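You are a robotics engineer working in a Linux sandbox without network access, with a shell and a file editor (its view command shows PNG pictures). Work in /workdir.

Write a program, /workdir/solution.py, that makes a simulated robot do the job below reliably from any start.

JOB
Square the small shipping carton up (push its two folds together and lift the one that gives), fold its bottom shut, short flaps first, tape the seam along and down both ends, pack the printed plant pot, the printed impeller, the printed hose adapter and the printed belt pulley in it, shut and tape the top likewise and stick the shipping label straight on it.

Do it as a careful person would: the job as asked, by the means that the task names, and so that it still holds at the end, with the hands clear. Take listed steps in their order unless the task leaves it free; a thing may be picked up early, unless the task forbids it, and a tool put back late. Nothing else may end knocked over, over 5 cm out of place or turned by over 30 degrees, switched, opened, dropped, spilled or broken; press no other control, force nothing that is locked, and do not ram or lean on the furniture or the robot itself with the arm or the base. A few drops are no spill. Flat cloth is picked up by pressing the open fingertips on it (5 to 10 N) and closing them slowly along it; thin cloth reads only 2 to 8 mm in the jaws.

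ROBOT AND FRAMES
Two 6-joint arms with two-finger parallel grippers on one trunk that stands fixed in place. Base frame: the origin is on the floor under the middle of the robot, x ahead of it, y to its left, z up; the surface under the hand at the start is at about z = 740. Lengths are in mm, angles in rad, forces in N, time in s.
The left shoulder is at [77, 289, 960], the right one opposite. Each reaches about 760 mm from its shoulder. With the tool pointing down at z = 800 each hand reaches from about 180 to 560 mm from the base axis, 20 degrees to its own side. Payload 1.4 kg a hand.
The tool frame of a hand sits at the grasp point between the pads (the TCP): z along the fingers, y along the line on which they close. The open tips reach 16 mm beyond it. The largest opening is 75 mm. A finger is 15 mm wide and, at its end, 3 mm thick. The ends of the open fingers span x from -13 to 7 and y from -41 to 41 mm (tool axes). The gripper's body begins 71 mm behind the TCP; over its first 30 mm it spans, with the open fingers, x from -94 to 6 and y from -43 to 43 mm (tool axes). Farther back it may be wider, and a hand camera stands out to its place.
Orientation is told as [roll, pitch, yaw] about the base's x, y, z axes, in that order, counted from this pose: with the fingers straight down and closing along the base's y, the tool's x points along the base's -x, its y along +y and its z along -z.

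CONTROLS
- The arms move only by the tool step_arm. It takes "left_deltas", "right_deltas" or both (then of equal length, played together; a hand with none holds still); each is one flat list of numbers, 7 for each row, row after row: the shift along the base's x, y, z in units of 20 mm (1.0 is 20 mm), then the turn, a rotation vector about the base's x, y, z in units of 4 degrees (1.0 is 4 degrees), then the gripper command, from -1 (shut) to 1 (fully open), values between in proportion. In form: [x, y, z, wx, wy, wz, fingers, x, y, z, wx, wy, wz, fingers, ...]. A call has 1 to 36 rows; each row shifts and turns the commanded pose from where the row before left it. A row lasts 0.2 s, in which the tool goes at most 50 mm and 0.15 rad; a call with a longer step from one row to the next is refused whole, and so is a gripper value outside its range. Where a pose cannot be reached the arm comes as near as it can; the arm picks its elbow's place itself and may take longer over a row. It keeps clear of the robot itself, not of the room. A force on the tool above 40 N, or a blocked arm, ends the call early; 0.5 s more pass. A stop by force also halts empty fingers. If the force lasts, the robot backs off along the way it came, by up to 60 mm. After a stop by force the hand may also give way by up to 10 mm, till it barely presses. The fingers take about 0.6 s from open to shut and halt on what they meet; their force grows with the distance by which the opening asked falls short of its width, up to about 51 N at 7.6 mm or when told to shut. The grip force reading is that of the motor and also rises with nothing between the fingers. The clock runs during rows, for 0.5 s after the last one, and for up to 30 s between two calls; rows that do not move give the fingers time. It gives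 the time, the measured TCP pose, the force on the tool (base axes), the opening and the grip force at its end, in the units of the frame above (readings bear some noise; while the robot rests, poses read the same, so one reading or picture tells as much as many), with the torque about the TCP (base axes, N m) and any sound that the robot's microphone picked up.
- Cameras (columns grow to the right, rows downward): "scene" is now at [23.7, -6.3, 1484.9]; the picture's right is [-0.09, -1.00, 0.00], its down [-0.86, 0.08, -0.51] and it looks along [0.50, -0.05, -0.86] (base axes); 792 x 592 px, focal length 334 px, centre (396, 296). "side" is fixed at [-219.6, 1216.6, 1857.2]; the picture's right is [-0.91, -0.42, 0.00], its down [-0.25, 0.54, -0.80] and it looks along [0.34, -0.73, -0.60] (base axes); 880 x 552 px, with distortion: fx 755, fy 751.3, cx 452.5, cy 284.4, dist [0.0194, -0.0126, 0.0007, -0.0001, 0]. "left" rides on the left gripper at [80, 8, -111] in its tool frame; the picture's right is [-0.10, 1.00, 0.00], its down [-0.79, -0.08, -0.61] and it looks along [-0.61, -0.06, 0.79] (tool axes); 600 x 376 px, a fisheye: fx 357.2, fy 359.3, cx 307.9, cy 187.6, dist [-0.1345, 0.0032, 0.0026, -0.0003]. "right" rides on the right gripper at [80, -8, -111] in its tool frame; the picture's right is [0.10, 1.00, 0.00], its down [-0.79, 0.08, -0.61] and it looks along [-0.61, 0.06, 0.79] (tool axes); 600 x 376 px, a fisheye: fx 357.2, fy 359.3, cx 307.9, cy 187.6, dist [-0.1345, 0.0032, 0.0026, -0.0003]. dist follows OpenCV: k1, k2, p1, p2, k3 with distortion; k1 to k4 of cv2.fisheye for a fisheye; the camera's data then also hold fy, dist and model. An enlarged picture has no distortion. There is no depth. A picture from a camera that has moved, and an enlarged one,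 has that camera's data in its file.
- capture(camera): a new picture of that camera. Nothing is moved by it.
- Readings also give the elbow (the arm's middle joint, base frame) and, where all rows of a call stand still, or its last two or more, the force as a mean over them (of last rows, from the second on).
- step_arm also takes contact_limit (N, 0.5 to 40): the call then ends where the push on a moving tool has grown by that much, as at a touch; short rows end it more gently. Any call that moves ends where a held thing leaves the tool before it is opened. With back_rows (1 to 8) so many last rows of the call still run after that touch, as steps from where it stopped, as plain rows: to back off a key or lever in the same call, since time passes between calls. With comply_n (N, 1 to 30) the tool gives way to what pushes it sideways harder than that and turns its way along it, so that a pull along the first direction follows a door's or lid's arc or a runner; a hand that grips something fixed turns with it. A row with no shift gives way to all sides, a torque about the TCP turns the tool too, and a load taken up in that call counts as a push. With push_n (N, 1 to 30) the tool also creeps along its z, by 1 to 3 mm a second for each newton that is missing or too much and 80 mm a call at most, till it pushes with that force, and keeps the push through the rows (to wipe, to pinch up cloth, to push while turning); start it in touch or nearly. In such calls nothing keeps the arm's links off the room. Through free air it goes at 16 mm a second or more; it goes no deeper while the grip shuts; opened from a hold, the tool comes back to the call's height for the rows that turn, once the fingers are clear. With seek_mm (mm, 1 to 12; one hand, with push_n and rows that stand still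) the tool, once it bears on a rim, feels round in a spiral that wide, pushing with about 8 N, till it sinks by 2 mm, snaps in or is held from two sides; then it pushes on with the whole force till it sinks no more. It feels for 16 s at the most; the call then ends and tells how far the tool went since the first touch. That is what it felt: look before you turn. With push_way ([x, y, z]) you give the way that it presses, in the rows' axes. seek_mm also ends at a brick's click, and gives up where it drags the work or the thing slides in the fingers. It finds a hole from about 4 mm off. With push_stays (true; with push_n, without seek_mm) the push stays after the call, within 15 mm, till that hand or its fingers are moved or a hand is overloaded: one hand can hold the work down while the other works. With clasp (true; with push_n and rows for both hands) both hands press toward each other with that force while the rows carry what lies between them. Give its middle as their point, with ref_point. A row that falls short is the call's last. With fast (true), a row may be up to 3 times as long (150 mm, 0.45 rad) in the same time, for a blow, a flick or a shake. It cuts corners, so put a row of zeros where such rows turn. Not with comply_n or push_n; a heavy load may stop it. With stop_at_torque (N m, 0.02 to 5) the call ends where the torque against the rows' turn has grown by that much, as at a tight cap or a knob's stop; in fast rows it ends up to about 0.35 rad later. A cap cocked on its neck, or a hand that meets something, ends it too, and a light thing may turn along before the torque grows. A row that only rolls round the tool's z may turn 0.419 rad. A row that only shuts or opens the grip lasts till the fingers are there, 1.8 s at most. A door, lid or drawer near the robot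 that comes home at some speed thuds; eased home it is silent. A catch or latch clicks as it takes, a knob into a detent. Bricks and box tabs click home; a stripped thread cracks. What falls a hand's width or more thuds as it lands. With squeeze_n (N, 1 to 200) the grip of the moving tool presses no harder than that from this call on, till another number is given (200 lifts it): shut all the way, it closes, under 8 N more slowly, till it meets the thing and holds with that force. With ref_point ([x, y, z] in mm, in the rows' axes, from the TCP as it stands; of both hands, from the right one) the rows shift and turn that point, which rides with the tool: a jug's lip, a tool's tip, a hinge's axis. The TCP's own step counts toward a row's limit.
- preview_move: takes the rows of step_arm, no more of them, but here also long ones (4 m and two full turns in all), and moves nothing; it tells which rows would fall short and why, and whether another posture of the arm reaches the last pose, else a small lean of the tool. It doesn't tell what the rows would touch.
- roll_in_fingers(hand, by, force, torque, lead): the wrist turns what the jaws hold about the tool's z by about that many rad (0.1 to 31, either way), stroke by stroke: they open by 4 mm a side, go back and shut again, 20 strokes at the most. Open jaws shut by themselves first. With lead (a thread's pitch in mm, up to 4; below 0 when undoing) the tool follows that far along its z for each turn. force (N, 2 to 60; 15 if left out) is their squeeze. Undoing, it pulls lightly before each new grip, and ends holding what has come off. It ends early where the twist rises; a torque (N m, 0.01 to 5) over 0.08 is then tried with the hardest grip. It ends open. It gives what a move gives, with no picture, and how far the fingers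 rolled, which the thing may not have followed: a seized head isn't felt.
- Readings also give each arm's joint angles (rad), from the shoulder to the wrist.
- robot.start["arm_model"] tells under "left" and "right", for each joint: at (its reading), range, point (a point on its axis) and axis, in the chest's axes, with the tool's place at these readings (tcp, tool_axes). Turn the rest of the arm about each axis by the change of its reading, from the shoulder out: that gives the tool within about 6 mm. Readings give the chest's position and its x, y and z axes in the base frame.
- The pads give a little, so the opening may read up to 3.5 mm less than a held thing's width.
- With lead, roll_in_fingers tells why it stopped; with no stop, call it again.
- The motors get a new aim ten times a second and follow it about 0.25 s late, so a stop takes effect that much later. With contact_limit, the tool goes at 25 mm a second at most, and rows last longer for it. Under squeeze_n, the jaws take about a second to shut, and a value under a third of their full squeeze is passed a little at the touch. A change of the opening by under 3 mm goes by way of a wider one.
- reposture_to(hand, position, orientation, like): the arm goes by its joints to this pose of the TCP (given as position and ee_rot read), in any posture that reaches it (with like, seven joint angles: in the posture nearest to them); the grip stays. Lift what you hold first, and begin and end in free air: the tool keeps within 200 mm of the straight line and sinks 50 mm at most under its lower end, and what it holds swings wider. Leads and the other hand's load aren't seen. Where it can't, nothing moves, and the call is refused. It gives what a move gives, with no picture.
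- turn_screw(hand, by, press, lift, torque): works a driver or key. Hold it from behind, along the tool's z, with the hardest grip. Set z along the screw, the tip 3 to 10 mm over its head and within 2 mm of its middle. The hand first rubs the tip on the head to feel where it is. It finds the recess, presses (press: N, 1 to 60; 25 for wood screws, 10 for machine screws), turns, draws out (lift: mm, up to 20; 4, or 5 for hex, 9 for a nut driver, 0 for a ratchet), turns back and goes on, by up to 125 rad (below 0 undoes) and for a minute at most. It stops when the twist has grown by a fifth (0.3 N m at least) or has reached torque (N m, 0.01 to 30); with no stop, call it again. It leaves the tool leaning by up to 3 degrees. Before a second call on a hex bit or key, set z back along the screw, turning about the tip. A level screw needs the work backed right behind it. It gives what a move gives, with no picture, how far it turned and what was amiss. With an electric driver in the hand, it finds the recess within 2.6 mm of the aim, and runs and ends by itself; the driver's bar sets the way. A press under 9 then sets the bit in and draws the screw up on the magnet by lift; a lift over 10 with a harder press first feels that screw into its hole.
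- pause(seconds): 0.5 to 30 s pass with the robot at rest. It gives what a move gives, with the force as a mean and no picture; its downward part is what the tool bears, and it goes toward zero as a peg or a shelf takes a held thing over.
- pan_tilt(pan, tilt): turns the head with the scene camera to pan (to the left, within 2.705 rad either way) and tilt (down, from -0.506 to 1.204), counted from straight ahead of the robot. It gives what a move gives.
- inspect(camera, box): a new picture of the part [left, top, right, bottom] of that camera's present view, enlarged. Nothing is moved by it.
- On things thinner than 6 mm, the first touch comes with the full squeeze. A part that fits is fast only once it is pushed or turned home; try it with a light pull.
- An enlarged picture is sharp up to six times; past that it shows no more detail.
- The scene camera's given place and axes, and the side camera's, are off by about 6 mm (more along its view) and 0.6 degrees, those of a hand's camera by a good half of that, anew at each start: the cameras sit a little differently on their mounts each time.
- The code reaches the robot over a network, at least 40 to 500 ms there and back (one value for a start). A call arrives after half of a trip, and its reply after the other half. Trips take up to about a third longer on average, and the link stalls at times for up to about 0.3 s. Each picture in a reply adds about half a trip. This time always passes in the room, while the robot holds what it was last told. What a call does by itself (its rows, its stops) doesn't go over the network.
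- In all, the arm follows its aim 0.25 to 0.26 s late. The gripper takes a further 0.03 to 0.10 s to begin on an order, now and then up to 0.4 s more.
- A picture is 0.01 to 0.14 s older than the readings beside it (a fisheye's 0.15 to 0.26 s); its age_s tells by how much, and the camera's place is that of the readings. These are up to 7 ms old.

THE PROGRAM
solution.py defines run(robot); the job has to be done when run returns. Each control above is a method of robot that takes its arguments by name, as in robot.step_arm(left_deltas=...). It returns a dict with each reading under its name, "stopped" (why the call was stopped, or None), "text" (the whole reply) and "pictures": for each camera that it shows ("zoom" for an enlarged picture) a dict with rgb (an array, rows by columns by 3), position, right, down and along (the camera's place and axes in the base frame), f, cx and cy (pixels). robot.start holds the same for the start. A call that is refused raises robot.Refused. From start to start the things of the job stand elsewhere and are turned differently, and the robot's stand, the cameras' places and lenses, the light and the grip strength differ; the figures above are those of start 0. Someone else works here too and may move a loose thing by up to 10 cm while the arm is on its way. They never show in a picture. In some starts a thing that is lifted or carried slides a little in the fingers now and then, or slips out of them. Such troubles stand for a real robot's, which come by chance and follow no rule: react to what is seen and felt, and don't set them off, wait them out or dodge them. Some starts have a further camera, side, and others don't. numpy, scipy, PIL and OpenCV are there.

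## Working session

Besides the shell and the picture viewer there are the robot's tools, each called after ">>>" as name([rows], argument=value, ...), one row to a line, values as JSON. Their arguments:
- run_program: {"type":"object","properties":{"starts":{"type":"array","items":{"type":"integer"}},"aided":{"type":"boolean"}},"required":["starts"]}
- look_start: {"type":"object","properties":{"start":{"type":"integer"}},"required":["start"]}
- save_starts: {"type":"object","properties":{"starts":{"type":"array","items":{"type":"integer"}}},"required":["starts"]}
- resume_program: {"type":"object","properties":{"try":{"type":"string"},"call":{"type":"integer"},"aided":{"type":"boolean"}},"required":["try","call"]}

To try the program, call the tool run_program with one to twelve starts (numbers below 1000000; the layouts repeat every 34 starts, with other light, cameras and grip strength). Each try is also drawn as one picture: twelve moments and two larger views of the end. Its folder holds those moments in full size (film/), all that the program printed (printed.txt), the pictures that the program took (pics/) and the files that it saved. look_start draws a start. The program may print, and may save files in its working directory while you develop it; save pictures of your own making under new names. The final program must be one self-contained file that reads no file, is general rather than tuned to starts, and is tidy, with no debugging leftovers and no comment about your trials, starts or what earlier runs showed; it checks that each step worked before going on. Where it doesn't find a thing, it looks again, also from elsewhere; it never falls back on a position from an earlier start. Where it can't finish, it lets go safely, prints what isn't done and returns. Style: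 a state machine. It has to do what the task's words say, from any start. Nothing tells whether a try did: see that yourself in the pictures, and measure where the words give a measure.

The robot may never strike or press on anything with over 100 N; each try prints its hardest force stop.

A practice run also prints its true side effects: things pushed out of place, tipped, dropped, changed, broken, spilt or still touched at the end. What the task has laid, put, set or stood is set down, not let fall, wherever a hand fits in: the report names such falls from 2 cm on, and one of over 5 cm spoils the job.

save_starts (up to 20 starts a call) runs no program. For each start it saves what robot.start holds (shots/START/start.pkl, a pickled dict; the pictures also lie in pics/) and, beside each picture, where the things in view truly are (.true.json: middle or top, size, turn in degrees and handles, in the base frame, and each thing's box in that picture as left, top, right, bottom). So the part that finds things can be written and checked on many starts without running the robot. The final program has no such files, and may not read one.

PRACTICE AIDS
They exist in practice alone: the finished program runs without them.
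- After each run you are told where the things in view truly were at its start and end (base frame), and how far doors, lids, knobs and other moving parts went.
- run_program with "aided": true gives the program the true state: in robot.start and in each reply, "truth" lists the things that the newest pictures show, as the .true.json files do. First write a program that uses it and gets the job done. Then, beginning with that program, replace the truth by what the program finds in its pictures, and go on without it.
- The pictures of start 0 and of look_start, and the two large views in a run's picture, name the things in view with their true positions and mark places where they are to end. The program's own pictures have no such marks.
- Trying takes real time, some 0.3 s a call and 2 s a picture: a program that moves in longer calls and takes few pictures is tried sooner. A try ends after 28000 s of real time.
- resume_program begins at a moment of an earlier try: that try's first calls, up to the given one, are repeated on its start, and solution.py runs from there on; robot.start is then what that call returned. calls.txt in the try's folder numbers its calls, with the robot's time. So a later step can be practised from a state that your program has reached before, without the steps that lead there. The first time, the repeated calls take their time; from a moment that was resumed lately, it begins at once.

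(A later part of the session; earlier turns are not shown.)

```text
truly, at the end (base frame, mm): small shipping carton middle [420.0, -42.0, 895.0], turned -90.0 degrees; printed plant pot middle [284.0, 305.0, 764.0], turned -40.0 degrees; small shipping carton inside top [465.0, -42.0, 819.0], turned -90.0 degrees; printed impeller middle [260.0, 405.0, 753.0], turned -136.0 degrees; printed hose adapter middle [329.0, -228.0, 759.0], turned -60.0 degrees; printed belt pulley middle [405.0, -444.0, 751.0], turned 57.0 degrees; shipping label middle [550.0, 304.0, 815.0], turned -46.0 degrees; small shipping carton front top flap middle [332.0, -42.0, 896.0], turned to -0.6 degrees (shut 90.0, open 0.0); small shipping carton right top flap middle [336.0, -157.0, 819.0], turned to 0.4 degrees (shut 90.0, open 0.0); small shipping carton right wall middle [421.0, -157.0, 818.0], turned to 87.4 degrees (shut 90.0, open 0.0)
truly, parts that move: small shipping carton back bottom flap turns from 90 (shut) to 0 (open) degrees: 0 at the start, -3.4 to 90.7 on the way, 90.1 at the end; small shipping carton right bottom flap turns from 90 (shut) to 0 (open) degrees: -0 at the start, -0 to 171.5 on the way, 100.8 at the end; small shipping carton back wall turns from 90 (shut) to 0 (open) degrees: 178 at the start, 45 to 178 on the way, 92.6 at the end; small shipping carton right wall turns from 90 (shut) to 0 (open) degrees: 2 at the start, 2 to 135 on the way, 87.4 at the end; small shipping carton front bottom flap turns from 90 (shut) to 0 (open) degrees: 0 at the start, -0.1 to 90.7 on the way, 90.4 at the end; small shipping carton left bottom flap turns from 90 (shut) to 0 (open) degrees: 0 at the start, 0 to 170 on the way, 100 at the end; small shipping carton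 back top flap turns from 90 (shut) to 0 (open) degrees: 0 at the start, -1.4 to 1.8 on the way, 1.3 at the end; small shipping carton left wall turns from 90 (shut) to 0 (open) degrees: 2 at the start, 2 to 112.9 on the way, 87.4 at the end

start 47: the program ran to its end; ended at 392 s after 211 calls; force stops 0; side effects: none; picture: runs/122_start47/film.png
truly, at the start (base frame, mm): small shipping carton middle [438.0, 21.0, 742.0], turned -80.0 degrees; printed plant pot middle [398.0, 216.0, 764.0], turned 60.0 degrees; small shipping carton inside top [394.0, 13.0, 818.0], turned -80.0 degrees; printed impeller middle [641.0, -32.0, 753.0], turned -125.0 degrees; printed hose adapter middle [408.0, -299.0, 759.0], turned -51.0 degrees; printed belt pulley middle [387.0, -452.0, 751.0], turned 40.0 degrees; shipping label middle [581.0, 215.0, 815.0], turned -23.0 degrees; small shipping carton back bottom flap middle [377.0, -143.0, 751.0], turned to 0.0 degrees (shut 90.0, open 0.0); small shipping carton back wall middle [464.0, -127.0, 751.0], turned to 178.0 degrees (shut 90.0, open 0.0); small shipping carton left bottom flap middle [348.0, 40.0, 748.0], turned to 0.0 degrees (shut 90.0, open 0.0); small shipping carton left wall middle [432.0, 55.0, 748.0], turned to 2.0 degrees (shut 90.0, open 0.0); small shipping carton front bottom flap middle [351.0, 5.0, 742.0], turned to 0.0 degrees (shut 90.0, open 0.0); small shipping carton back top flap middle [552.0, -112.0, 751.0], turned to 0.0 degrees (shut 90.0, open 0.0); small shipping carton left top flap middle [515.0, 70.0, 748.0], turned to 0.0 degrees (shut 90.0, open 0.0); small shipping carton front top flap middle [525.0, 36.0, 742.0], turned to 0.0 degrees (shut 90.0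, open 0.0); label feeder middle [591.0, 239.0, 777.0], turned -23.0 degrees
truly, at the end (base frame, mm): small shipping carton middle [336.0, 22.0, 866.0], turned -59.0 degrees; printed plant pot middle [507.0, 317.0, 764.0], turned -177.0 degrees; small shipping carton inside top [401.0, 61.0, 911.0], turned -59.0 degrees; printed impeller middle [483.0, 161.0, 753.0], turned -86.0 degrees; printed hose adapter middle [339.0, -376.0, 759.0], turned -22.0 degrees; printed belt pulley middle [387.0, -452.0, 751.0], turned 40.0 degrees; shipping label middle [584.0, 211.0, 815.0], turned -20.0 degrees; small shipping carton left bottom flap middle [355.0, 108.0, 951.0], turned to 8.7 degrees (shut 90.0, open 0.0); small shipping carton right bottom flap middle [468.0, -78.0, 951.0], turned to 1.4 degrees (shut 90.0, open 0.0); small shipping carton front bottom flap middle [331.0, 19.0, 955.0], turned to -7.2 degrees (shut 90.0, open 0.0); small shipping carton left wall middle [356.0, 114.0, 866.0], turned to 55.2 degrees (shut 90.0, open 0.0); small shipping carton back bottom flap middle [489.0, 14.0, 955.0], turned to -1.3 degrees (shut 90.0, open 0.0); small shipping carton right wall middle [468.0, -79.0, 866.0], turned to 55.2 degrees (shut 90.0, open 0.0); small shipping carton back wall middle [488.0, 13.0, 866.0], turned to 124.8 degrees (shut 90.0, open 0.0)
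truly, parts that move: small shipping carton back bottom flap turns from 90 (shut) to 0 (open) degrees: 0 at the start, -11.2 to 0 on the way, -1.3 at the end; small shipping carton back wall turns from 90 (shut) to 0 (open) degrees: 178 at the start, 45 to 178 on the way, 124.8 at the end; small shipping carton left bottom flap turns from 90 (shut) to 0 (open) degrees: 0 at the start, 0 to 24.3 on the way, 8.7 at the end; small shipping carton left wall turns from 90 (shut) to 0 (open) degrees: 2 at the start, 2 to 135 on the way, 55.2 at the end; small shipping carton front bottom flap turns from 90 (shut) to 0 (open) degrees: 0 at the start, -18.2 to 0.2 on the way, -7.2 at the end; small shipping carton back top flap turns from 90 (shut) to 0 (open) degrees: 0 at the start, 0 to 5.5 on the way, 0.3 at the end; small shipping carton left top flap turns from 90 (shut) to 0 (open) degrees: 0 at the start, 0 to 0.4 on the way, 0.3 at the end; small shipping carton front top flap turns from 90 (shut) to 0 (open) degrees: 0 at the start, -1.2 to 0.1 on the way, -0.1 at the end

start 49: the program ran to its end; ended at 1362 s after 602 calls; force stops 0; side effects: none; picture: runs/122_start49/film.png
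truly, at the start (base frame, mm): small shipping carton middle [480.0, 85.0, 742.0], turned -90.0 degrees; printed plant pot middle [341.0, 229.0, 764.0], turned 101.0 degrees; small shipping carton inside top [435.0, 85.0, 818.0], turned -90.0 degrees; printed impeller middle [431.0, 282.0, 753.0], turned -127.0 degrees; printed hose adapter middle [349.0, -258.0, 759.0], turned -133.0 degrees; printed belt pulley middle [324.0, -354.0, 751.0], turned 83.0 degrees; shipping label middle [592.0, 307.0, 815.0], turned -45.0 degrees; small shipping carton back bottom flap middle [391.0, -65.0, 751.0], turned to 0.0 degrees (shut 90.0, open 0.0); small shipping carton front bottom flap middle [391.0, 85.0, 742.0], turned to 0.0 degrees (shut 90.0, open 0.0); small shipping carton back wall middle [480.0, -65.0, 751.0], turned to 178.0 degrees (shut 90.0, open 0.0); small shipping carton left bottom flap middle [395.0, 120.0, 748.0], turned to 0.0 degrees (shut 90.0, open 0.0); cooling duct middle [405.0, 532.0, 750.0], turned -90.0 degrees; steel thumb nut middle [400.0, 650.0, 749.0], turned -90.0 degrees; small shipping carton left wall middle [480.0, 120.0, 748.0], turned to 2.0 degrees (shut 90.0, open 0.0); silicone heater cover middle [490.0, 520.0, 751.0], turned -90.0 degrees; small shipping carton back top flap middle [569.0, -65.0, 751.0], turned to 0.0 degrees (shut 90.0, open 0.0)
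truly, at the end (base frame, mm): small shipping carton middle [516.0, -43.0, 792.0], turned -50.0 degrees; printed plant pot middle [440.0, -115.0, 767.0], turned 44.0 degrees; small shipping carton inside top [457.0, -93.0, 748.0], turned -50.0 degrees; printed impeller middle [507.0, -135.0, 760.0], turned 159.0 degrees; printed hose adapter middle [463.0, -69.0, 765.0], turned -16.0 degrees; printed belt pulley middle [396.0, -57.0, 758.0], turned -56.0 degrees; shipping label middle [443.0, -104.0, 846.0], turned -142.0 degrees; small shipping carton back top flap middle [432.0, -123.0, 843.0], turned to 90.2 degrees (shut 90.0, open 0.0); small shipping carton right top flap middle [506.0, -153.0, 834.0], turned to 97.6 degrees (shut 90.0, open 0.0); small shipping carton back wall middle [403.0, -148.0, 792.0], turned to 92.5 degrees (shut 90.0, open 0.0); small shipping carton front top flap middle [487.0, -68.0, 843.0], turned to 90.3 degrees (shut 90.0, open 0.0)
truly, parts that move: small shipping carton back bottom flap turns from 90 (shut) to 0 (open) degrees: 0 at the start, -1 to 90.7 on the way, 90 at the end; small shipping carton front bottom flap turns from 90 (shut) to 0 (open) degrees: 0 at the start, -0.1 to 90.8 on the way, 90 at the end; small shipping carton back wall turns from 90 (shut) to 0 (open) degrees: 178 at the start, 45 to 178 on the way, 92.5 at the end; small shipping carton left bottom flap turns from 90 (shut) to 0 (open) degrees: 0 at the start, 0 to 169.8 on the way, 89.7 at the end; small shipping carton left wall turns from 90 (shut) to 0 (open) degrees: 2 at the start, 2 to 135 on the way, 87.5 at the end; small shipping carton back top flap turns from 90 (shut) to 0 (open) degrees: 0 at the start, -23.9 to 90.5 on the way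, 90.2 at the end; small shipping carton right bottom flap turns from 90 (shut) to 0 (open) degrees: -0 at the start, -0 to 170 on the way, 89.8 at the end; small shipping carton right wall turns from 90 (shut) to 0 (open) degrees: 2 at the start, 2 to 91.6 on the way, 87.5 at the end

start 50: the program ran to its end; ended at 1198 s after 606 calls; force stops 0; side effects: none; picture: runs/122_start50/film.png
truly, at the start (base frame, mm): small shipping carton middle [515.0, 75.0, 742.0], turned -101.0 degrees; printed plant pot middle [428.0, 347.0, 764.0], turned -81.0 degrees; small shipping carton inside top [472.0, 84.0, 818.0], turned -101.0 degrees; printed impeller middle [437.0, 246.0, 753.0], turned 29.0 degrees; printed hose adapter middle [360.0, -237.0, 759.0], turned -86.0 degrees; printed belt pulley middle [372.0, -363.0, 751.0], turned -109.0 degrees; shipping label middle [573.0, 331.0, 815.0], turned -36.0 degrees; small shipping carton back bottom flap middle [400.0, -55.0, 751.0], turned to 0.0 degrees (shut 90.0, open 0.0); small shipping carton back wall middle [487.0, -72.0, 751.0], turned to 178.0 degrees (shut 90.0, open 0.0); small shipping carton left bottom flap middle [438.0, 126.0, 748.0], turned to 0.0 degrees (shut 90.0, open 0.0); small shipping carton front bottom flap middle [428.0, 92.0, 742.0], turned to 0.0 degrees (shut 90.0, open 0.0); small shipping carton back top flap middle [574.0, -89.0, 751.0], turned to 0.0 degrees (shut 90.0, open 0.0); small shipping carton left wall middle [522.0, 110.0, 748.0], turned to 2.0 degrees (shut 90.0, open 0.0); label feeder middle [588.0, 352.0, 777.0], turned -36.0 degrees; small shipping carton front top flap middle [603.0, 58.0, 742.0], turned to 0.0 degrees (shut 90.0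, open 0.0); cooling duct middle [405.0, 532.0, 750.0], turned -90.0 degrees
truly, at the end (base frame, mm): small shipping carton middle [499.0, -33.0, 793.0], turned -43.0 degrees; printed plant pot middle [441.0, -115.0, 767.0], turned -115.0 degrees; small shipping carton inside top [446.0, -88.0, 748.0], turned -43.0 degrees; printed impeller middle [511.0, -123.0, 760.0], turned -83.0 degrees; printed hose adapter middle [443.0, -57.0, 765.0], turned 21.0 degrees; printed belt pulley middle [383.0, -59.0, 758.0], turned -20.0 degrees; shipping label middle [433.0, -101.0, 845.0], turned -133.0 degrees; small shipping carton back top flap middle [424.0, -121.0, 843.0], turned to 90.2 degrees (shut 90.0, open 0.0); small shipping carton right top flap middle [501.0, -142.0, 839.0], turned to 90.5 degrees (shut 90.0, open 0.0)
truly, parts that move: small shipping carton back bottom flap turns from 90 (shut) to 0 (open) degrees: 0 at the start, -0.8 to 90.7 on the way, 90 at the end; small shipping carton back wall turns from 90 (shut) to 0 (open) degrees: 178 at the start, 45 to 178 on the way, 92.5 at the end; small shipping carton left bottom flap turns from 90 (shut) to 0 (open) degrees: 0 at the start, 0 to 163.6 on the way, 89.7 at the end; small shipping carton front bottom flap turns from 90 (shut) to 0 (open) degrees: 0 at the start, -0.1 to 90.6 on the way, 90 at the end; small shipping carton back top flap turns from 90 (shut) to 0 (open) degrees: 0 at the start, -26.1 to 90.4 on the way, 90.2 at the end; small shipping carton left wall turns from 90 (shut) to 0 (open) degrees: 2 at the start, 2 to 135 on the way, 87.5 at the end; small shipping carton front top flap turns from 90 (shut) to 0 (open) degrees: 0 at the start, -23.5 to 90.4 on the way, 90.3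 at the end; small shipping carton left top flap turns from 90 (shut) to 0 (open) degrees: 0 at the start, -25.7 to 156.1 on the way, 94.7 at the end

start 51: the program ran to its end; ended at 1267 s after 626 calls; force stops 0; side effects: none; picture: runs/122_start51/film.png
truly, at the start (base frame, mm): small shipping carton middle [476.0, 90.0, 742.0], turned -98.0 degrees; printed plant pot middle [361.0, 273.0, 764.0], turned 36.0 degrees; small shipping carton inside top [432.0, 97.0, 818.0], turned -98.0 degrees; printed impeller middle [660.0, 44.0, 753.0], turned -171.0 degrees; printed hose adapter middle [352.0, -256.0, 759.0], turned 139.0 degrees; printed belt pulley middle [336.0, -368.0, 751.0], turned 158.0 degrees; shipping label middle [598.0, 307.0, 815.0], turned -72.0 degrees; small shipping carton back bottom flap middle [367.0, -46.0, 751.0], turned to 0.0 degrees (shut 90.0, open 0.0); small shipping carton back wall middle [455.0, -58.0, 751.0], turned to 178.0 degrees (shut 90.0, open 0.0); small shipping carton left bottom flap middle [397.0, 137.0, 748.0], turned to 0.0 degrees (shut 90.0, open 0.0); small shipping carton front bottom flap middle [388.0, 103.0, 742.0], turned to 0.0 degrees (shut 90.0, open 0.0); small shipping carton left wall middle [481.0, 125.0, 748.0], turned to 2.0 degrees (shut 90.0, open 0.0); small shipping carton back top flap middle [543.0, -70.0, 751.0], turned to 0.0 degrees (shut 90.0, open 0.0); small shipping carton left top flap middle [565.0, 113.0, 748.0], turned to 0.0 degrees (shut 90.0, open 0.0); small shipping carton front top flap middle [564.0, 78.0, 742.0], turned to 0.0 degrees (shut 90.0, open 0.0); label feeder middle [623.0, 315.0, 777.0], turned -72.0 degrees
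truly, at the end (base frame, mm): small shipping carton middle [502.0, -28.0, 792.0], turned -43.0 degrees; printed plant pot middle [439.0, -110.0, 767.0], turned -12.0 degrees; small shipping carton inside top [450.0, -85.0, 748.0], turned -43.0 degrees; printed impeller middle [518.0, -120.0, 760.0], turned -179.0 degrees; printed hose adapter middle [435.0, -49.0, 766.0], turned -96.0 degrees; printed belt pulley middle [376.0, -64.0, 758.0], turned -25.0 degrees; shipping label middle [437.0, -95.0, 845.0], turned -130.0 degrees; small shipping carton back top flap middle [428.0, -117.0, 843.0], turned to 90.3 degrees (shut 90.0, open 0.0); small shipping carton right top flap middle [505.0, -138.0, 839.0], turned to 90.5 degrees (shut 90.0, open 0.0)
truly, parts that move: small shipping carton back bottom flap turns from 90 (shut) to 0 (open) degrees: 0 at the start, -4.2 to 90.7 on the way, 90 at the end; small shipping carton back wall turns from 90 (shut) to 0 (open) degrees: 178 at the start, 45 to 178 on the way, 92.5 at the end; small shipping carton left bottom flap turns from 90 (shut) to 0 (open) degrees: 0 at the start, 0 to 167.4 on the way, 89.7 at the end; small shipping carton front bottom flap turns from 90 (shut) to 0 (open) degrees: 0 at the start, -0.1 to 90.6 on the way, 90 at the end; small shipping carton left wall turns from 90 (shut) to 0 (open) degrees: 2 at the start, 2 to 135 on the way, 87.5 at the end; small shipping carton back top flap turns from 90 (shut) to 0 (open) degrees: 0 at the start, -27.4 to 90.4 on the way, 90.3 at the end; small shipping carton left top flap turns from 90 (shut) to 0 (open) degrees: 0 at the start, -21.4 to 156.1 on the way, 94.7 at the end; small shipping carton front top flap turns from 90 (shut) to 0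 (open) degrees: 0 at the start, -19.2 to 90.4 on the way, 90.3 at the end

start 56: the program ran to its end; ended at 1560 s after 664 calls; force stops 0; side effects: none; picture: runs/122_start56/film.png
truly, at the start (base frame, mm): small shipping carton middle [461.0, 41.0, 742.0], turned -66.0 degrees; printed plant pot middle [586.0, 282.0, 764.0], turned -90.0 degrees; small shipping carton inside top [421.0, 23.0, 818.0], turned -66.0 degrees; printed impeller middle [455.0, 256.0, 753.0], turned -103.0 degrees; printed hose adapter middle [480.0, -288.0, 759.0], turned -179.0 degrees; printed belt pulley middle [510.0, -374.0, 751.0], turned -4.0 degrees; shipping label middle [714.0, 262.0, 815.0], turned -10.0 degrees; cooling duct middle [455.0, 532.0, 750.0], turned -90.0 degrees; steel thumb nut middle [450.0, 650.0, 749.0], turned -90.0 degrees; small shipping carton back bottom flap middle [442.0, -132.0, 751.0], turned to 0.0 degrees (shut 90.0, open 0.0); small shipping carton front bottom flap middle [380.0, 5.0, 742.0], turned to 0.0 degrees (shut 90.0, open 0.0); small shipping carton left bottom flap middle [370.0, 39.0, 748.0], turned to 0.0 degrees (shut 90.0, open 0.0); silicone heater cover middle [540.0, 520.0, 751.0], turned -90.0 degrees; small shipping carton back wall middle [523.0, -95.0, 751.0], turned to 178.0 degrees (shut 90.0, open 0.0); small shipping carton left wall middle [447.0, 74.0, 748.0], turned to 2.0 degrees (shut 90.0, open 0.0); clogged nozzle middle [620.0, 534.0, 764.0], turned -90.0 degrees
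truly, at the end (base frame, mm): small shipping carton middle [519.0, -2.0, 792.0], turned -38.0 degrees; printed plant pot middle [470.0, -89.0, 767.0], turned -130.0 degrees; small shipping carton inside top [472.0, -62.0, 748.0], turned -38.0 degrees; printed impeller middle [537.0, -95.0, 760.0], turned -118.0 degrees; printed hose adapter middle [465.0, -39.0, 765.0], turned -5.0 degrees; printed belt pulley middle [398.0, -35.0, 758.0], turned 44.0 degrees; shipping label middle [452.0, -74.0, 845.0], turned -126.0 degrees; small shipping carton back top flap middle [451.0, -95.0, 843.0], turned to 90.2 degrees (shut 90.0, open 0.0); small shipping carton right top flap middle [531.0, -109.0, 839.0], turned to 90.8 degrees (shut 90.0, open 0.0)
truly, parts that move: small shipping carton back bottom flap turns from 90 (shut) to 0 (open) degrees: 0 at the start, -2.3 to 90.9 on the way, 90 at the end; small shipping carton front bottom flap turns from 90 (shut) to 0 (open) degrees: 0 at the start, -0.1 to 90.7 on the way, 90 at the end; small shipping carton left bottom flap turns from 90 (shut) to 0 (open) degrees: 0 at the start, 0 to 160.4 on the way, 89.7 at the end; small shipping carton back wall turns from 90 (shut) to 0 (open) degrees: 178 at the start, 45 to 178 on the way, 91.6 at the end; small shipping carton left wall turns from 90 (shut) to 0 (open) degrees: 2 at the start, 2 to 135 on the way, 88.4 at the end; small shipping carton left top flap turns from 90 (shut) to 0 (open) degrees: 0 at the start, -26.3 to 156.1 on the way, 94.7 at the end; small shipping carton front top flap turns from 90 (shut) to 0 (open) degrees: 0 at the start, -25.6 to 90.5 on the way, 90.4 at the end; small shipping carton back top flap turns from 90 (shut) to 0 (open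) degrees: 0 at the start, -25.2 to 90.4 on the way, 90.2 at the end

start 60: the program ran to its end; ended at 1178 s after 591 calls; force stops 0; side effects: none; picture: runs/122_start60/film.png
truly, at the start (base frame, mm): printed plant pot middle [489.0, 355.0, 764.0], turned -42.0 degrees; small shipping carton inside top [474.0, 50.0, 818.0], turned -93.0 degrees; printed impeller middle [524.0, 216.0, 753.0], turned 157.0 degrees; printed hose adapter middle [419.0, -270.0, 759.0], turned 131.0 degrees; printed belt pulley middle [456.0, -442.0, 751.0], turned -36.0 degrees; shipping label middle [664.0, 250.0, 815.0], turned -40.0 degrees; small shipping carton left bottom flap middle [435.0, 87.0, 748.0], turned to 0.0 degrees (shut 90.0, open 0.0); small shipping carton front bottom flap middle [430.0, 52.0, 742.0], turned to 0.0 degrees (shut 90.0, open 0.0); small shipping carton left wall middle [520.0, 82.0, 748.0], turned to 2.0 degrees (shut 90.0, open 0.0); small shipping carton back bottom flap middle [421.0, -98.0, 751.0], turned to 0.0 degrees (shut 90.0, open 0.0); small shipping carton right bottom flap middle [423.0, -133.0, 744.0], turned to -0.0 degrees (shut 90.0, open 0.0); small shipping carton left top flap middle [605.0, 78.0, 748.0], turned to 0.0 degrees (shut 90.0, open 0.0); small shipping carton back wall middle [510.0, -102.0, 751.0], turned to 178.0 degrees (shut 90.0, open 0.0); small shipping carton front top flap middle [607.0, 42.0, 742.0], turned to 0.0 degrees (shut 90.0, open 0.0); small shipping carton right wall middle [508.0, -138.0, 744.0], turned to 2.0 degrees (shut 90.0, open 0.0); label feeder middle [680.0, 270.0, 777.0], turned -40.0 degrees
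truly, at the end (base frame, mm): small shipping carton middle [528.0, -12.0, 792.0], turned -43.0 degrees; printed plant pot middle [473.0, -99.0, 768.0], turned -90.0 degrees; small shipping carton inside top [476.0, -68.0, 748.0], turned -43.0 degrees; printed impeller middle [543.0, -105.0, 760.0], turned 95.0 degrees; printed hose adapter middle [474.0, -48.0, 765.0], turned -63.0 degrees; printed belt pulley middle [415.0, -40.0, 758.0], turned 122.0 degrees; shipping label middle [461.0, -83.0, 845.0], turned -133.0 degrees; small shipping carton back top flap middle [454.0, -101.0, 843.0], turned to 90.2 degrees (shut 90.0, open 0.0); small shipping carton right top flap middle [531.0, -122.0, 839.0], turned to 90.5 degrees (shut 90.0, open 0.0)
truly, parts that move: small shipping carton left bottom flap turns from 90 (shut) to 0 (open) degrees: 0 at the start, 0 to 168 on the way, 89.7 at the end; small shipping carton front bottom flap turns from 90 (shut) to 0 (open) degrees: 0 at the start, -0.1 to 90.6 on the way, 90 at the end; small shipping carton left wall turns from 90 (shut) to 0 (open) degrees: 2 at the start, 2 to 135 on the way, 87.5 at the end; small shipping carton back bottom flap turns from 90 (shut) to 0 (open) degrees: 0 at the start, -2.1 to 90.7 on the way, 90 at the end; small shipping carton right bottom flap turns from 90 (shut) to 0 (open) degrees: -0 at the start, -0 to 170.8 on the way, 89.7 at the end; small shipping carton left top flap turns from 90 (shut) to 0 (open) degrees: 0 at the start, -24.2 to 156.1 on the way, 94.7 at the end; small shipping carton back wall turns from 90 (shut) to 0 (open) degrees: 178 at the start, 45 to 178 on the way, 92.5 at the end; small shipping carton front top flap turns from 90 (shut) to 0 (open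) degrees: 0 at the start, -19.9 to 90.4 on the way, 90.3 at the end

start 61: the program ran to its end; ended at 1256 s after 652 calls; force stops 0; side effects: none; picture: runs/122_start61/film.png
truly, at the start (base frame, mm): small shipping carton middle [502.0, 66.0, 742.0], turned -70.0 degrees; printed plant pot middle [436.0, 275.0, 764.0], turned 32.0 degrees; small shipping carton inside top [460.0, 51.0, 818.0], turned -70.0 degrees; printed impeller middle [541.0, 264.0, 753.0], turned -7.0 degrees; printed hose adapter middle [397.0, -218.0, 759.0], turned 11.0 degrees; printed belt pulley middle [378.0, -327.0, 751.0], turned -81.0 degrees; shipping label middle [712.0, 318.0, 815.0], turned -66.0 degrees; cooling duct middle [455.0, 532.0, 750.0], turned -90.0 degrees; steel thumb nut middle [450.0, 650.0, 749.0], turned -90.0 degrees; small shipping carton front bottom flap middle [419.0, 35.0, 742.0], turned to 0.0 degrees (shut 90.0, open 0.0); small shipping carton back bottom flap middle [471.0, -105.0, 751.0], turned to 0.0 degrees (shut 90.0, open 0.0); small shipping carton left bottom flap middle [410.0, 70.0, 748.0], turned to 0.0 degrees (shut 90.0, open 0.0); silicone heater cover middle [540.0, 520.0, 751.0], turned -90.0 degrees; small shipping carton left wall middle [490.0, 99.0, 748.0], turned to 2.0 degrees (shut 90.0, open 0.0); small shipping carton back wall middle [554.0, -74.0, 751.0], turned to 178.0 degrees (shut 90.0, open 0.0); clogged nozzle middle [620.0, 534.0, 764.0], turned -90.0 degrees
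truly, at the end (base frame, mm): small shipping carton middle [522.0, -7.0, 792.0], turned -41.0 degrees; printed plant pot middle [468.0, -93.0, 767.0], turned -3.0 degrees; small shipping carton inside top [472.0, -65.0, 748.0], turned -41.0 degrees; printed impeller middle [544.0, -101.0, 760.0], turned 13.0 degrees; printed hose adapter middle [467.0, -42.0, 765.0], turned 153.0 degrees; printed belt pulley middle [409.0, -41.0, 758.0], turned 74.0 degrees; shipping label middle [456.0, -82.0, 845.0], turned -130.0 degrees; small shipping carton back top flap middle [452.0, -99.0, 843.0], turned to 90.2 degrees (shut 90.0, open 0.0)
truly, parts that move: small shipping carton front bottom flap turns from 90 (shut) to 0 (open) degrees: 0 at the start, -0.1 to 90.6 on the way, 90 at the end; small shipping carton back bottom flap turns from 90 (shut) to 0 (open) degrees: 0 at the start, -2.3 to 90.7 on the way, 90 at the end; small shipping carton left bottom flap turns from 90 (shut) to 0 (open) degrees: 0 at the start, 0 to 162.6 on the way, 89.7 at the end; small shipping carton left wall turns from 90 (shut) to 0 (open) degrees: 2 at the start, 2 to 135 on the way, 87.4 at the end; small shipping carton back wall turns from 90 (shut) to 0 (open) degrees: 178 at the start, 45 to 178 on the way, 92.6 at the end; small shipping carton back top flap turns from 90 (shut) to 0 (open) degrees: 0 at the start, -25.5 to 90.4 on the way, 90.2 at the end; small shipping carton front top flap turns from 90 (shut) to 0 (open) degrees: 0 at the start, -25.6 to 90.4 on the way, 90.3 at the end; small shipping carton left top flap turns from 90 (shut) to 0 (open) degrees: 0 at the start, -18.4 to 156.1 on the way, 94.6 at the end

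start 62: the program ran to its end; ended at 1278 s after 570 calls; force stops 0; side effects: none; picture: runs/122_start62/film.png
truly, at the start (base frame, mm): small shipping carton middle [383.0, 104.0, 742.0], turned -77.0 degrees; printed plant pot middle [390.0, 374.0, 764.0], turned 134.0 degrees; small shipping carton inside top [340.0, 94.0, 818.0], turned -77.0 degrees; printed impeller middle [305.0, 277.0, 753.0], turned -26.0 degrees; printed hose adapter middle [370.0, -257.0, 759.0], turned 81.0 degrees; printed belt pulley middle [317.0, -397.0, 751.0], turned -46.0 degrees; shipping label middle [544.0, 269.0, 815.0], turned -9.0 degrees; cooling duct middle [355.0, 482.0, 750.0], turned -90.0 degrees; small shipping carton back bottom flap middle [330.0, -62.0, 751.0], turned to 0.0 degrees (shut 90.0, open 0.0); steel thumb nut middle [350.0, 600.0, 749.0], turned -90.0 degrees; small shipping carton back wall middle [416.0, -42.0, 751.0], turned to 178.0 degrees (shut 90.0, open 0.0); silicone heater cover middle [440.0, 470.0, 751.0], turned -90.0 degrees; small shipping carton front bottom flap middle [297.0, 84.0, 742.0], turned to 0.0 degrees (shut 90.0, open 0.0); small shipping carton left bottom flap middle [293.0, 119.0, 748.0], turned to 0.0 degrees (shut 90.0, open 0.0); small shipping carton back top flap middle [503.0, -23.0, 751.0], turned to 0.0 degrees (shut 90.0, open 0.0); small shipping carton left wall middle [375.0, 138.0, 748.0], turned to 2.0 degrees (shut 90.0, open 0.0)
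truly, at the end (base frame, mm): small shipping carton middle [486.0, -67.0, 792.0], turned -40.0 degrees; printed plant pot middle [422.0, -151.0, 767.0], turned 120.0 degrees; small shipping carton inside top [437.0, -126.0, 748.0], turned -40.0 degrees; printed impeller middle [503.0, -166.0, 760.0], turned -14.0 degrees; printed hose adapter middle [437.0, -102.0, 764.0], turned -116.0 degrees; printed belt pulley middle [377.0, -96.0, 758.0], turned 173.0 degrees; shipping label middle [427.0, -136.0, 846.0], turned -130.0 degrees; small shipping carton back top flap middle [413.0, -157.0, 843.0], turned to 90.4 degrees (shut 90.0, open 0.0); small shipping carton right top flap middle [493.0, -175.0, 838.0], turned to 91.7 degrees (shut 90.0, open 0.0); small shipping carton front top flap middle [461.0, -97.0, 843.0], turned to 90.4 degrees (shut 90.0, open 0.0); small shipping carton back wall middle [389.0, -187.0, 792.0], turned to 91.0 degrees (shut 90.0, open 0.0); small shipping carton left top flap middle [381.0, -79.0, 836.0], turned to 94.6 degrees (shut 90.0, open 0.0)
truly, parts that move: small shipping carton back bottom flap turns from 90 (shut) to 0 (open) degrees: 0 at the start, -1.9 to 91.1 on the way, 90 at the end; small shipping carton back wall turns from 90 (shut) to 0 (open) degrees: 178 at the start, 45 to 178 on the way, 91 at the end; small shipping carton front bottom flap turns from 90 (shut) to 0 (open) degrees: 0 at the start, -0.1 to 91.5 on the way, 90 at the end; small shipping carton left bottom flap turns from 90 (shut) to 0 (open) degrees: 0 at the start, 0 to 172 on the way, 89.7 at the end; small shipping carton back top flap turns from 90 (shut) to 0 (open) degrees: 0 at the start, -26 to 90.7 on the way, 90.4 at the end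; small shipping carton left wall turns from 90 (shut) to 0 (open) degrees: 2 at the start, 2 to 135 on the way, 89 at the end; small shipping carton front top flap turns from 90 (shut) to 0 (open) degrees: 0 at the start, -15.1 to 90.5 on the way, 90.4 at the end; small shipping carton right bottom flap turns from 90 (shut) to 0 (open) degrees: -0 at the start, -0 to 172 on the way, 89.9 at the end
```

```bash
cd /workdir; ./rs 122; for s in 35 40 47; do echo "=== $s"; ./lf 122 start$s | tail -45; done
```

```text
=== 122_start34: The job is done.
=== 122_start35: make_room: something stands where the hand is to go|make_room: the move ended early: stopped in row 4 (left hand): the force on the tool passed its limit at 40 N (the readings ar|make_room: something stands where the hand is to go|make_room: the move ended early: stopped in row 4 (left hand): the force on the tool passed its limit at 40 N (the readings ar|== stopped
=== 122_start36: The job is done.
=== 122_start40: 3 square: the move ended early: a pose was out of reach|Not done: pack the parts; fold its top shut; tape its top; stick the label on
=== 122_start47: fold_short_flaps: the short flaps did not go down|3 crease_short_flaps: the carton does not look as it should|== stopped
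=== 122_start49: pack: the belt pulley was not under the hand|The job is done.
=== 122_start50: make_room: the hose adapter was not under the hand|The job is done.
=== 122_start51: fold_long_flaps: the move ended early: a pose was out of reach|pack: the move ended early: stopped in row 2 (left hand): the held thing left the tool; the commanded pose is now the measured|pack: the move ended early: stopped in row 5 (left hand): the held thing left the tool; the commanded pose is now the measured|The job is done.
=== 122_start56: tape: the move ended early: stopped in row 8 (right hand): the held thing left the tool; the commanded pose is now the measure|pack: the impeller was not under the hand|The job is done.
=== 122_start60: fold_long_flaps: the move ended early: a pose was out of reach|return_gun: the move ended early: a pose was out of reach|The job is done.
=== 122_start61: pack: the impeller was not under the hand|pack: the impeller is not in the hand|tape: the move ended early: stopped in row 10 (right hand): the held thing left the tool; the commanded pose is now the measur|The job is done.
=== 122_start62: pack: the impeller was not under the hand|return_gun: the right hand cannot reach [588. -50. 831.]|return_gun: the right hand cannot reach [586. -49. 831.]|The job is done.
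=== 35
=== /workdir/runs/122_start35
== survey call 0
#1 3s survey:205 tra |l 395,300,1217 e1,0,-3 F1,0,0 |r 393,-300,1219 e0,0,-1 F0,2,-3
   > find_flat #5 352,70,176 | 350,69,742 y-3.0 t0
   > find_label #8 363,294,-161 | 364,294,815 y-72.0 t0
plan 484,-110,90 416,-50,90 446,-80,139 248,-393,-100 bench 197,442,0 board 637,-12,2 mount [-1.7 -0.2  6.9 -0.1  0.1  0.3]
== make_room call 8
##  make_room: something stands where the hand is to go
== recover call 8
#10 29s let_go:103 tra |l 395,300,1218 e1,0,-2 F1,-2,0
#12 30s let_go:103 tra |r 393,-300,1219 e0,0,-1 F0,1,0
#14 32s let_go:109 tra |l 395,300,1218 e1,0,-2 F0,0,0 |r 394,-300,1219 e0,0,-1 F-1,0,-1
== make_room call 15
   > refine_part #18 impeller 256,305,0 from 258,304,0 | 262,307,753 y165.0 t0
   ! stopped in row 4 (left hand): the force on the tool passed its limit at 40 N (the readings are from after the stop); the commanded pose is now the measured one
##  make_room: the move ended early: stopped in row 4 (left hand): the force on the tool passed its limit at 40 N (the readings are from after the stop); the commanded pose is now the measur
== recover call 19
#21 44s draw_back:122 dra |l 264,305,839 e-1,0,-1 F0,-1,-1 w75.0
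#22 48s let_go:103 tra |l 396,301,1216 e2,1,-4 F0,3,-5 w75.0
#24 50s let_go:103 tra |r 394,-300,1219 e0,0,-1 F0,-1,-1
#26 52s let_go:109 tra |l 395,301,1217 e1,1,-3 F1,1,-1 w75.0 |r 394,-300,1219 e0,0,-1 F0,1,-2
== make_room call 27
##  make_room: something stands where the hand is to go
== recover call 27
#29 56s let_go:103 tra |l 395,301,1218 e1,1,-2 F0,-1,-1 w75.0
#31 58s let_go:103 tra |r 394,-300,1219 e0,0,-1 F0,0,-2
#33 59s let_go:109 tra |l 395,301,1218 e1,1,-2 F0,1,0 w75.0 |r 394,-300,1219 e0,0,-1 F-1,-1,-2
== make_room call 34
   > refine_part #37 impeller 256,304,0 from 258,304,0 | 262,307,753 y165.0 t0
   ! stopped in row 4 (left hand): the force on the tool passed its limit at 40 N (the readings are from after the stop); the commanded pose is now the measured one
##  make_room: the move ended early: stopped in row 4 (left hand): the force on the tool passed its limit at 40 N (the readings are from after the stop); the commanded pose is now the measur
== recover call 38
#40 71s draw_back:122 dra |l 264,305,840 e-2,0,-1 F0,-4,-1 w75.0
#41 75s let_go:103 tra |l 395,301,1217 e1,1,-3 F-2,3,-4 w75.0
#43 77s let_go:103 tra |r 394,-300,1219 e0,0,-1 F0,-1,0
#45 79s let_go:109 tra |l 394,301,1219 e0,1,-1 F-1,0,-2 w75.0 |r 394,-300,1219 e0,0,-1 F-1,0,-1
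== make_room call 46
== stopped
=== 40
#390 820s slide:359 tra |l 463,49,933 e-6,-1,4 F-9,6,-2
#391 823s slide:359 tra |r 471,-135,934 e2,-8,5 F-8,-4,-3
   > fit_carton #392 468,-38,90 [] q0.96 | C 467,-39,895 y-90.0 t180
#395 830s slide:367 sli |l 407,43,908 e-9,-5,1 F5,-2,5 |r 414,-135,901 e-2,-7,1 F6,0,5
#396 832s slide:369 sli |l 411,46,933 e-5,-2,-1 F-1,0,-3 |r 419,-135,935 e3,-7,1 F-3,-1,-2
#397 835s slide:370 tra |l 390,297,1222 e-3,-3,2 F1,-1,3 |r 397,-307,1222 e3,-7,2 F0,0,-1
== turn_over call 397
   > fit_carton #398 380,-43,91 [] q0.95 | C 422,-41,895 y-89.0 t180
   > find_posture #398 lying
   > fit_carton #399 423,-41,91 [] q0.96 | C 422,-41,895 y-89.0 t180
   > fit_carton #399 423,-41,91 [] q0.96 | C 422,-41,895 y-89.0 t180
#400 841s clasp:472 tra |l 401,94,860 e-3,-2,5 F1,1,5 w61.5 |r 413,-183,859 e4,-5,4 F0,0,1 w61.8
   > fit_carton #401 423,-41,91 [] q0.97 | C 422,-41,895 y-89.0 t180
#402 842s clasp:474 cla |l 399,93,834 e-5,-1,4 F0,1,3 w61.5 |r 410,-182,835 e2,-6,5 F-1,0,2 w61.8
#403 844s clasp:476 cla |l 398,69,836 e-6,-3,6 F0,5,0 w61.8 |r 407,-160,836 e-2,-6,6 F-2,-7,4 w61.8
#404 850s carry_cart:494 car |l 425,69,857 e-4,-6,13 F-5,4,3 w61.6 |r 440,-158,867 e11,-4,23 F-4,-3,3 w61.6
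#405 852s carry_cart:495 car |l 430,66,834 e1,-8,27 F-4,4,5 w61.5 |r 443,-160,837 e14,-5,30 F-1,-6,5 w61.6
#406 854s unclasp:501 unc |l 422,95,852 e-7,-4,0 F0,-2,-2 w61.5 |r 431,-184,856 e2,-6,2 F-3,2,-1 w61.8
#407 860s unclasp:502 tra |l 390,296,1217 e-4,-4,-3 F-1,-1,-6 w61.5 |r 398,-305,1223 e4,-5,3 F0,-2,2 w61.8
== turn_over call 407
   > fit_carton #408 439,-40,91 [] q0.93 | C 481,-39,895 y-89.0 t180
   > find_posture #408 lying
   > fit_carton #409 482,-38,92 [] q0.94 | C 481,-39,895 y-89.0 t180
   > fit_carton #409 482,-38,92 [] q0.94 | C 481,-39,895 y-89.0 t180
#410 865s slide:359 tra |l 474,47,932 e-6,-2,3 F-4,4,1
#411 868s slide:359 tra |r 487,-134,935 e2,-8,6 F1,0,2
   > fit_carton #412 482,-39,91 [] q0.96 | C 481,-39,895 y-89.0 t180
#415 875s slide:367 sli |l 407,42,907 e-9,-6,0 F7,-3,5 |r 415,-135,900 e-1,-7,1 F6,1,5
#416 877s slide:369 sli |l 410,44,932 e-6,-4,-2 F-2,2,-3 |r 418,-135,935 e2,-7,1 F-1,-1,-1
#417 880s slide:370 tra |l 390,294,1220 e-4,-6,0 F1,-2,5 |r 399,-306,1222 e5,-6,2 F0,1,-1
== turn_over call 417
#419 883s let_go:103 tra |l 389,296,1221 e-4,-4,1 F-1,-2,2
#421 885s let_go:103 tra |r 399,-308,1224 e5,-8,4 F0,0,1
#423 887s let_go:109 tra |l 394,300,1219 e0,0,-1 F-1,0,-2 |r 394,-300,1221 e0,0,1 F0,-1,2
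#425 890s let_go:103 tra |l 394,300,1219 e0,0,-1 F-1,0,-1
#427 892s let_go:103 tra |r 394,-300,1220 e0,0,1 F1,-2,1
#429 894s let_go:109 tra |l 394,300,1219 e0,0,-1 F0,0,0 |r 394,-300,1219 e0,0,-1 F1,-2,2
#455 934s let_go:103 tra |l 394,300,1219 e0,0,-1 F0,0,1
#457 936s let_go:103 tra |r 393,-301,1219 e-1,-1,-1 F0,0,-1 w55.8
#459 938s let_go:109 tra |l 394,300,1219 e0,0,-1 F0,0,-1 |r 393,-301,1219 e-1,-1,-1 F-1,-1,0 w55.8
#463 942s let_go:103 tra |l 394,299,1220 e0,-1,0 F0,0,-3
#465 944s let_go:103 tra |r 393,-300,1219 e-1,0,-1 F-1,0,1 w55.8
#467 946s let_go:109 tra |l 394,300,1220 e0,0,0 F0,0,-1 |r 393,-301,1219 e-1,-1,-1 F0,0,0 w55.8
##  Not done: pack the parts; fold its top shut; tape its top; stick the label on
== end done
=== 47
== recover call 171
#173 330s draw_back:122 dra |l 438,104,1037 e3,-1,-2 F-3,2,-4
#174 334s draw_back:122 dra |r 416,-72,1037 e-3,1,-2 F-3,-2,-3
#175 337s let_go:103 tra |l 391,300,1219 e-3,0,-1 F0,-2,3
#177 342s let_go:103 tra |r 392,-297,1216 e-2,3,-4 F1,0,3
#179 344s let_go:109 tra |l 393,300,1219 e-1,0,-1 F0,0,0 |r 394,-301,1220 e0,-1,0 F0,1,-2
== crease_short_flaps call 179
   > fit_carton #180 417,66,96 [-29.5   6.3] q0.78 | C 348,62,866 y-62.0 t90
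   > fit_carton #180 424,71,100 [-29.6  13.8] q0.78 | C 348,62,866 y-62.0 t90
#181 350s clasp:472 tra |l 423,209,869 e4,3,-3 F-3,-1,0 w62.4 |r 458,-66,873 e1,-2,1 F-2,-1,1 w61.7
   > fit_carton #182 422,75,102 [] q0.79 | C 348,62,866 y-62.0 t90
   > fit_carton #182 422,75,102 [] q0.79 | C 348,62,866 y-62.0 t90
#183 352s clasp:474 cla |l 419,207,850 e1,2,3 F0,0,0 w62.4 |r 459,-64,849 e2,-2,2 F-4,0,2 w61.7
#184 354s clasp:476 cla |l 416,174,850 e-3,-9,3 F3,1,-1 w62.4 |r 453,-29,851 e-4,12,4 F3,0,-1 w61.7
#185 355s clasp:476 cla |l 413,168,851 e-5,-5,4 F7,7,-3 w62.4 |r 460,-26,851 e4,5,4 F10,-4,-3 w61.7
#186 356s clasp:476 cla |l 413,165,850 e-6,-3,3 F1,5,0 w62.6 |r 463,-24,850 e6,2,3 F5,-4,-1 w61.7
#187 359s carry_cart:494 car |l 418,108,848 e-4,-8,1 F2,2,-1 w62.4 |r 421,-66,850 e-1,10,3 F2,0,-2 w61.7
#188 360s carry_cart:495 car |l 418,108,848 e-4,-8,1 F1,1,-1 w62.4 |r 421,-66,850 e-1,10,3 F2,0,-2 w61.7
#189 362s unclasp:501 unc |l 422,140,865 e0,0,-3 F-1,-2,-2 w62.4 |r 420,-100,866 e-2,1,-3 F1,0,-2 w61.7
#190 368s unclasp:502 tra |l 393,299,1221 e-1,-1,1 F1,0,1 w62.4 |r 393,-300,1218 e0,0,-2 F-1,1,-4 w61.7
   > fit_carton #191 419,31,117 [-26.5  18.4] q0.74 | C 336,22,866 y-59.0 t90
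   > fit_carton #191 418,31,119 [-25.9  16.8] q0.74 | C 336,22,866 y-59.0 t90
##  crease_short_flaps: the carton does not look as it should
== recover call 191
#193 372s let_go:103 tra |l 393,300,1220 e-1,0,0 F1,1,2 w62.4
#195 374s let_go:103 tra |r 394,-299,1218 e0,1,-2 F-2,-2,-5 w61.7
#197 376s let_go:109 tra |l 394,300,1220 e0,0,1 F0,0,1 w62.4 |r 394,-299,1219 e0,1,-1 F0,-2,1 w61.7
== crease_short_flaps call 197
   > fit_carton #198 417,31,119 [-26.   16.8] q0.74 | C 336,22,866 y-59.0 t90
   > fit_carton #198 417,32,120 [-25.7  16.1] q0.74 | C 336,22,866 y-59.0 t90
##  crease_short_flaps: the carton does not look as it should
== recover call 198
#200 380s let_go:103 tra |l 394,299,1220 e0,-1,1 F0,0,-1 w62.4
#202 382s let_go:103 tra |r 394,-299,1219 e0,1,-1 F0,-1,0 w61.7
#204 384s let_go:109 tra |l 394,300,1220 e0,0,1 F0,0,1 w62.4 |r 394,-300,1218 e0,0,-2 F1,0,1 w61.7
== crease_short_flaps call 204
   > fit_carton #205 417,34,118 [-26.3  18. ] q0.74 | C 336,22,866 y-59.0 t90
   > fit_carton #205 418,33,118 [-26.3  19.1] q0.74 | C 336,22,866 y-59.0 t90
##  crease_short_flaps: the carton does not look as it should
== recover call 205
#207 387s let_go:103 tra |l 394,299,1219 e0,-1,-1 F-1,3,-3 w62.4
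#209 389s let_go:103 tra |r 394,-300,1218 e0,0,-2 F-1,1,0 w61.7
#211 391s let_go:109 tra |l 394,300,1220 e0,0,0 F0,0,0 w62.4 |r 394,-300,1218 e0,0,-2 F1,0,-1 w61.7
== crease_short_flaps call 211
== stopped
```

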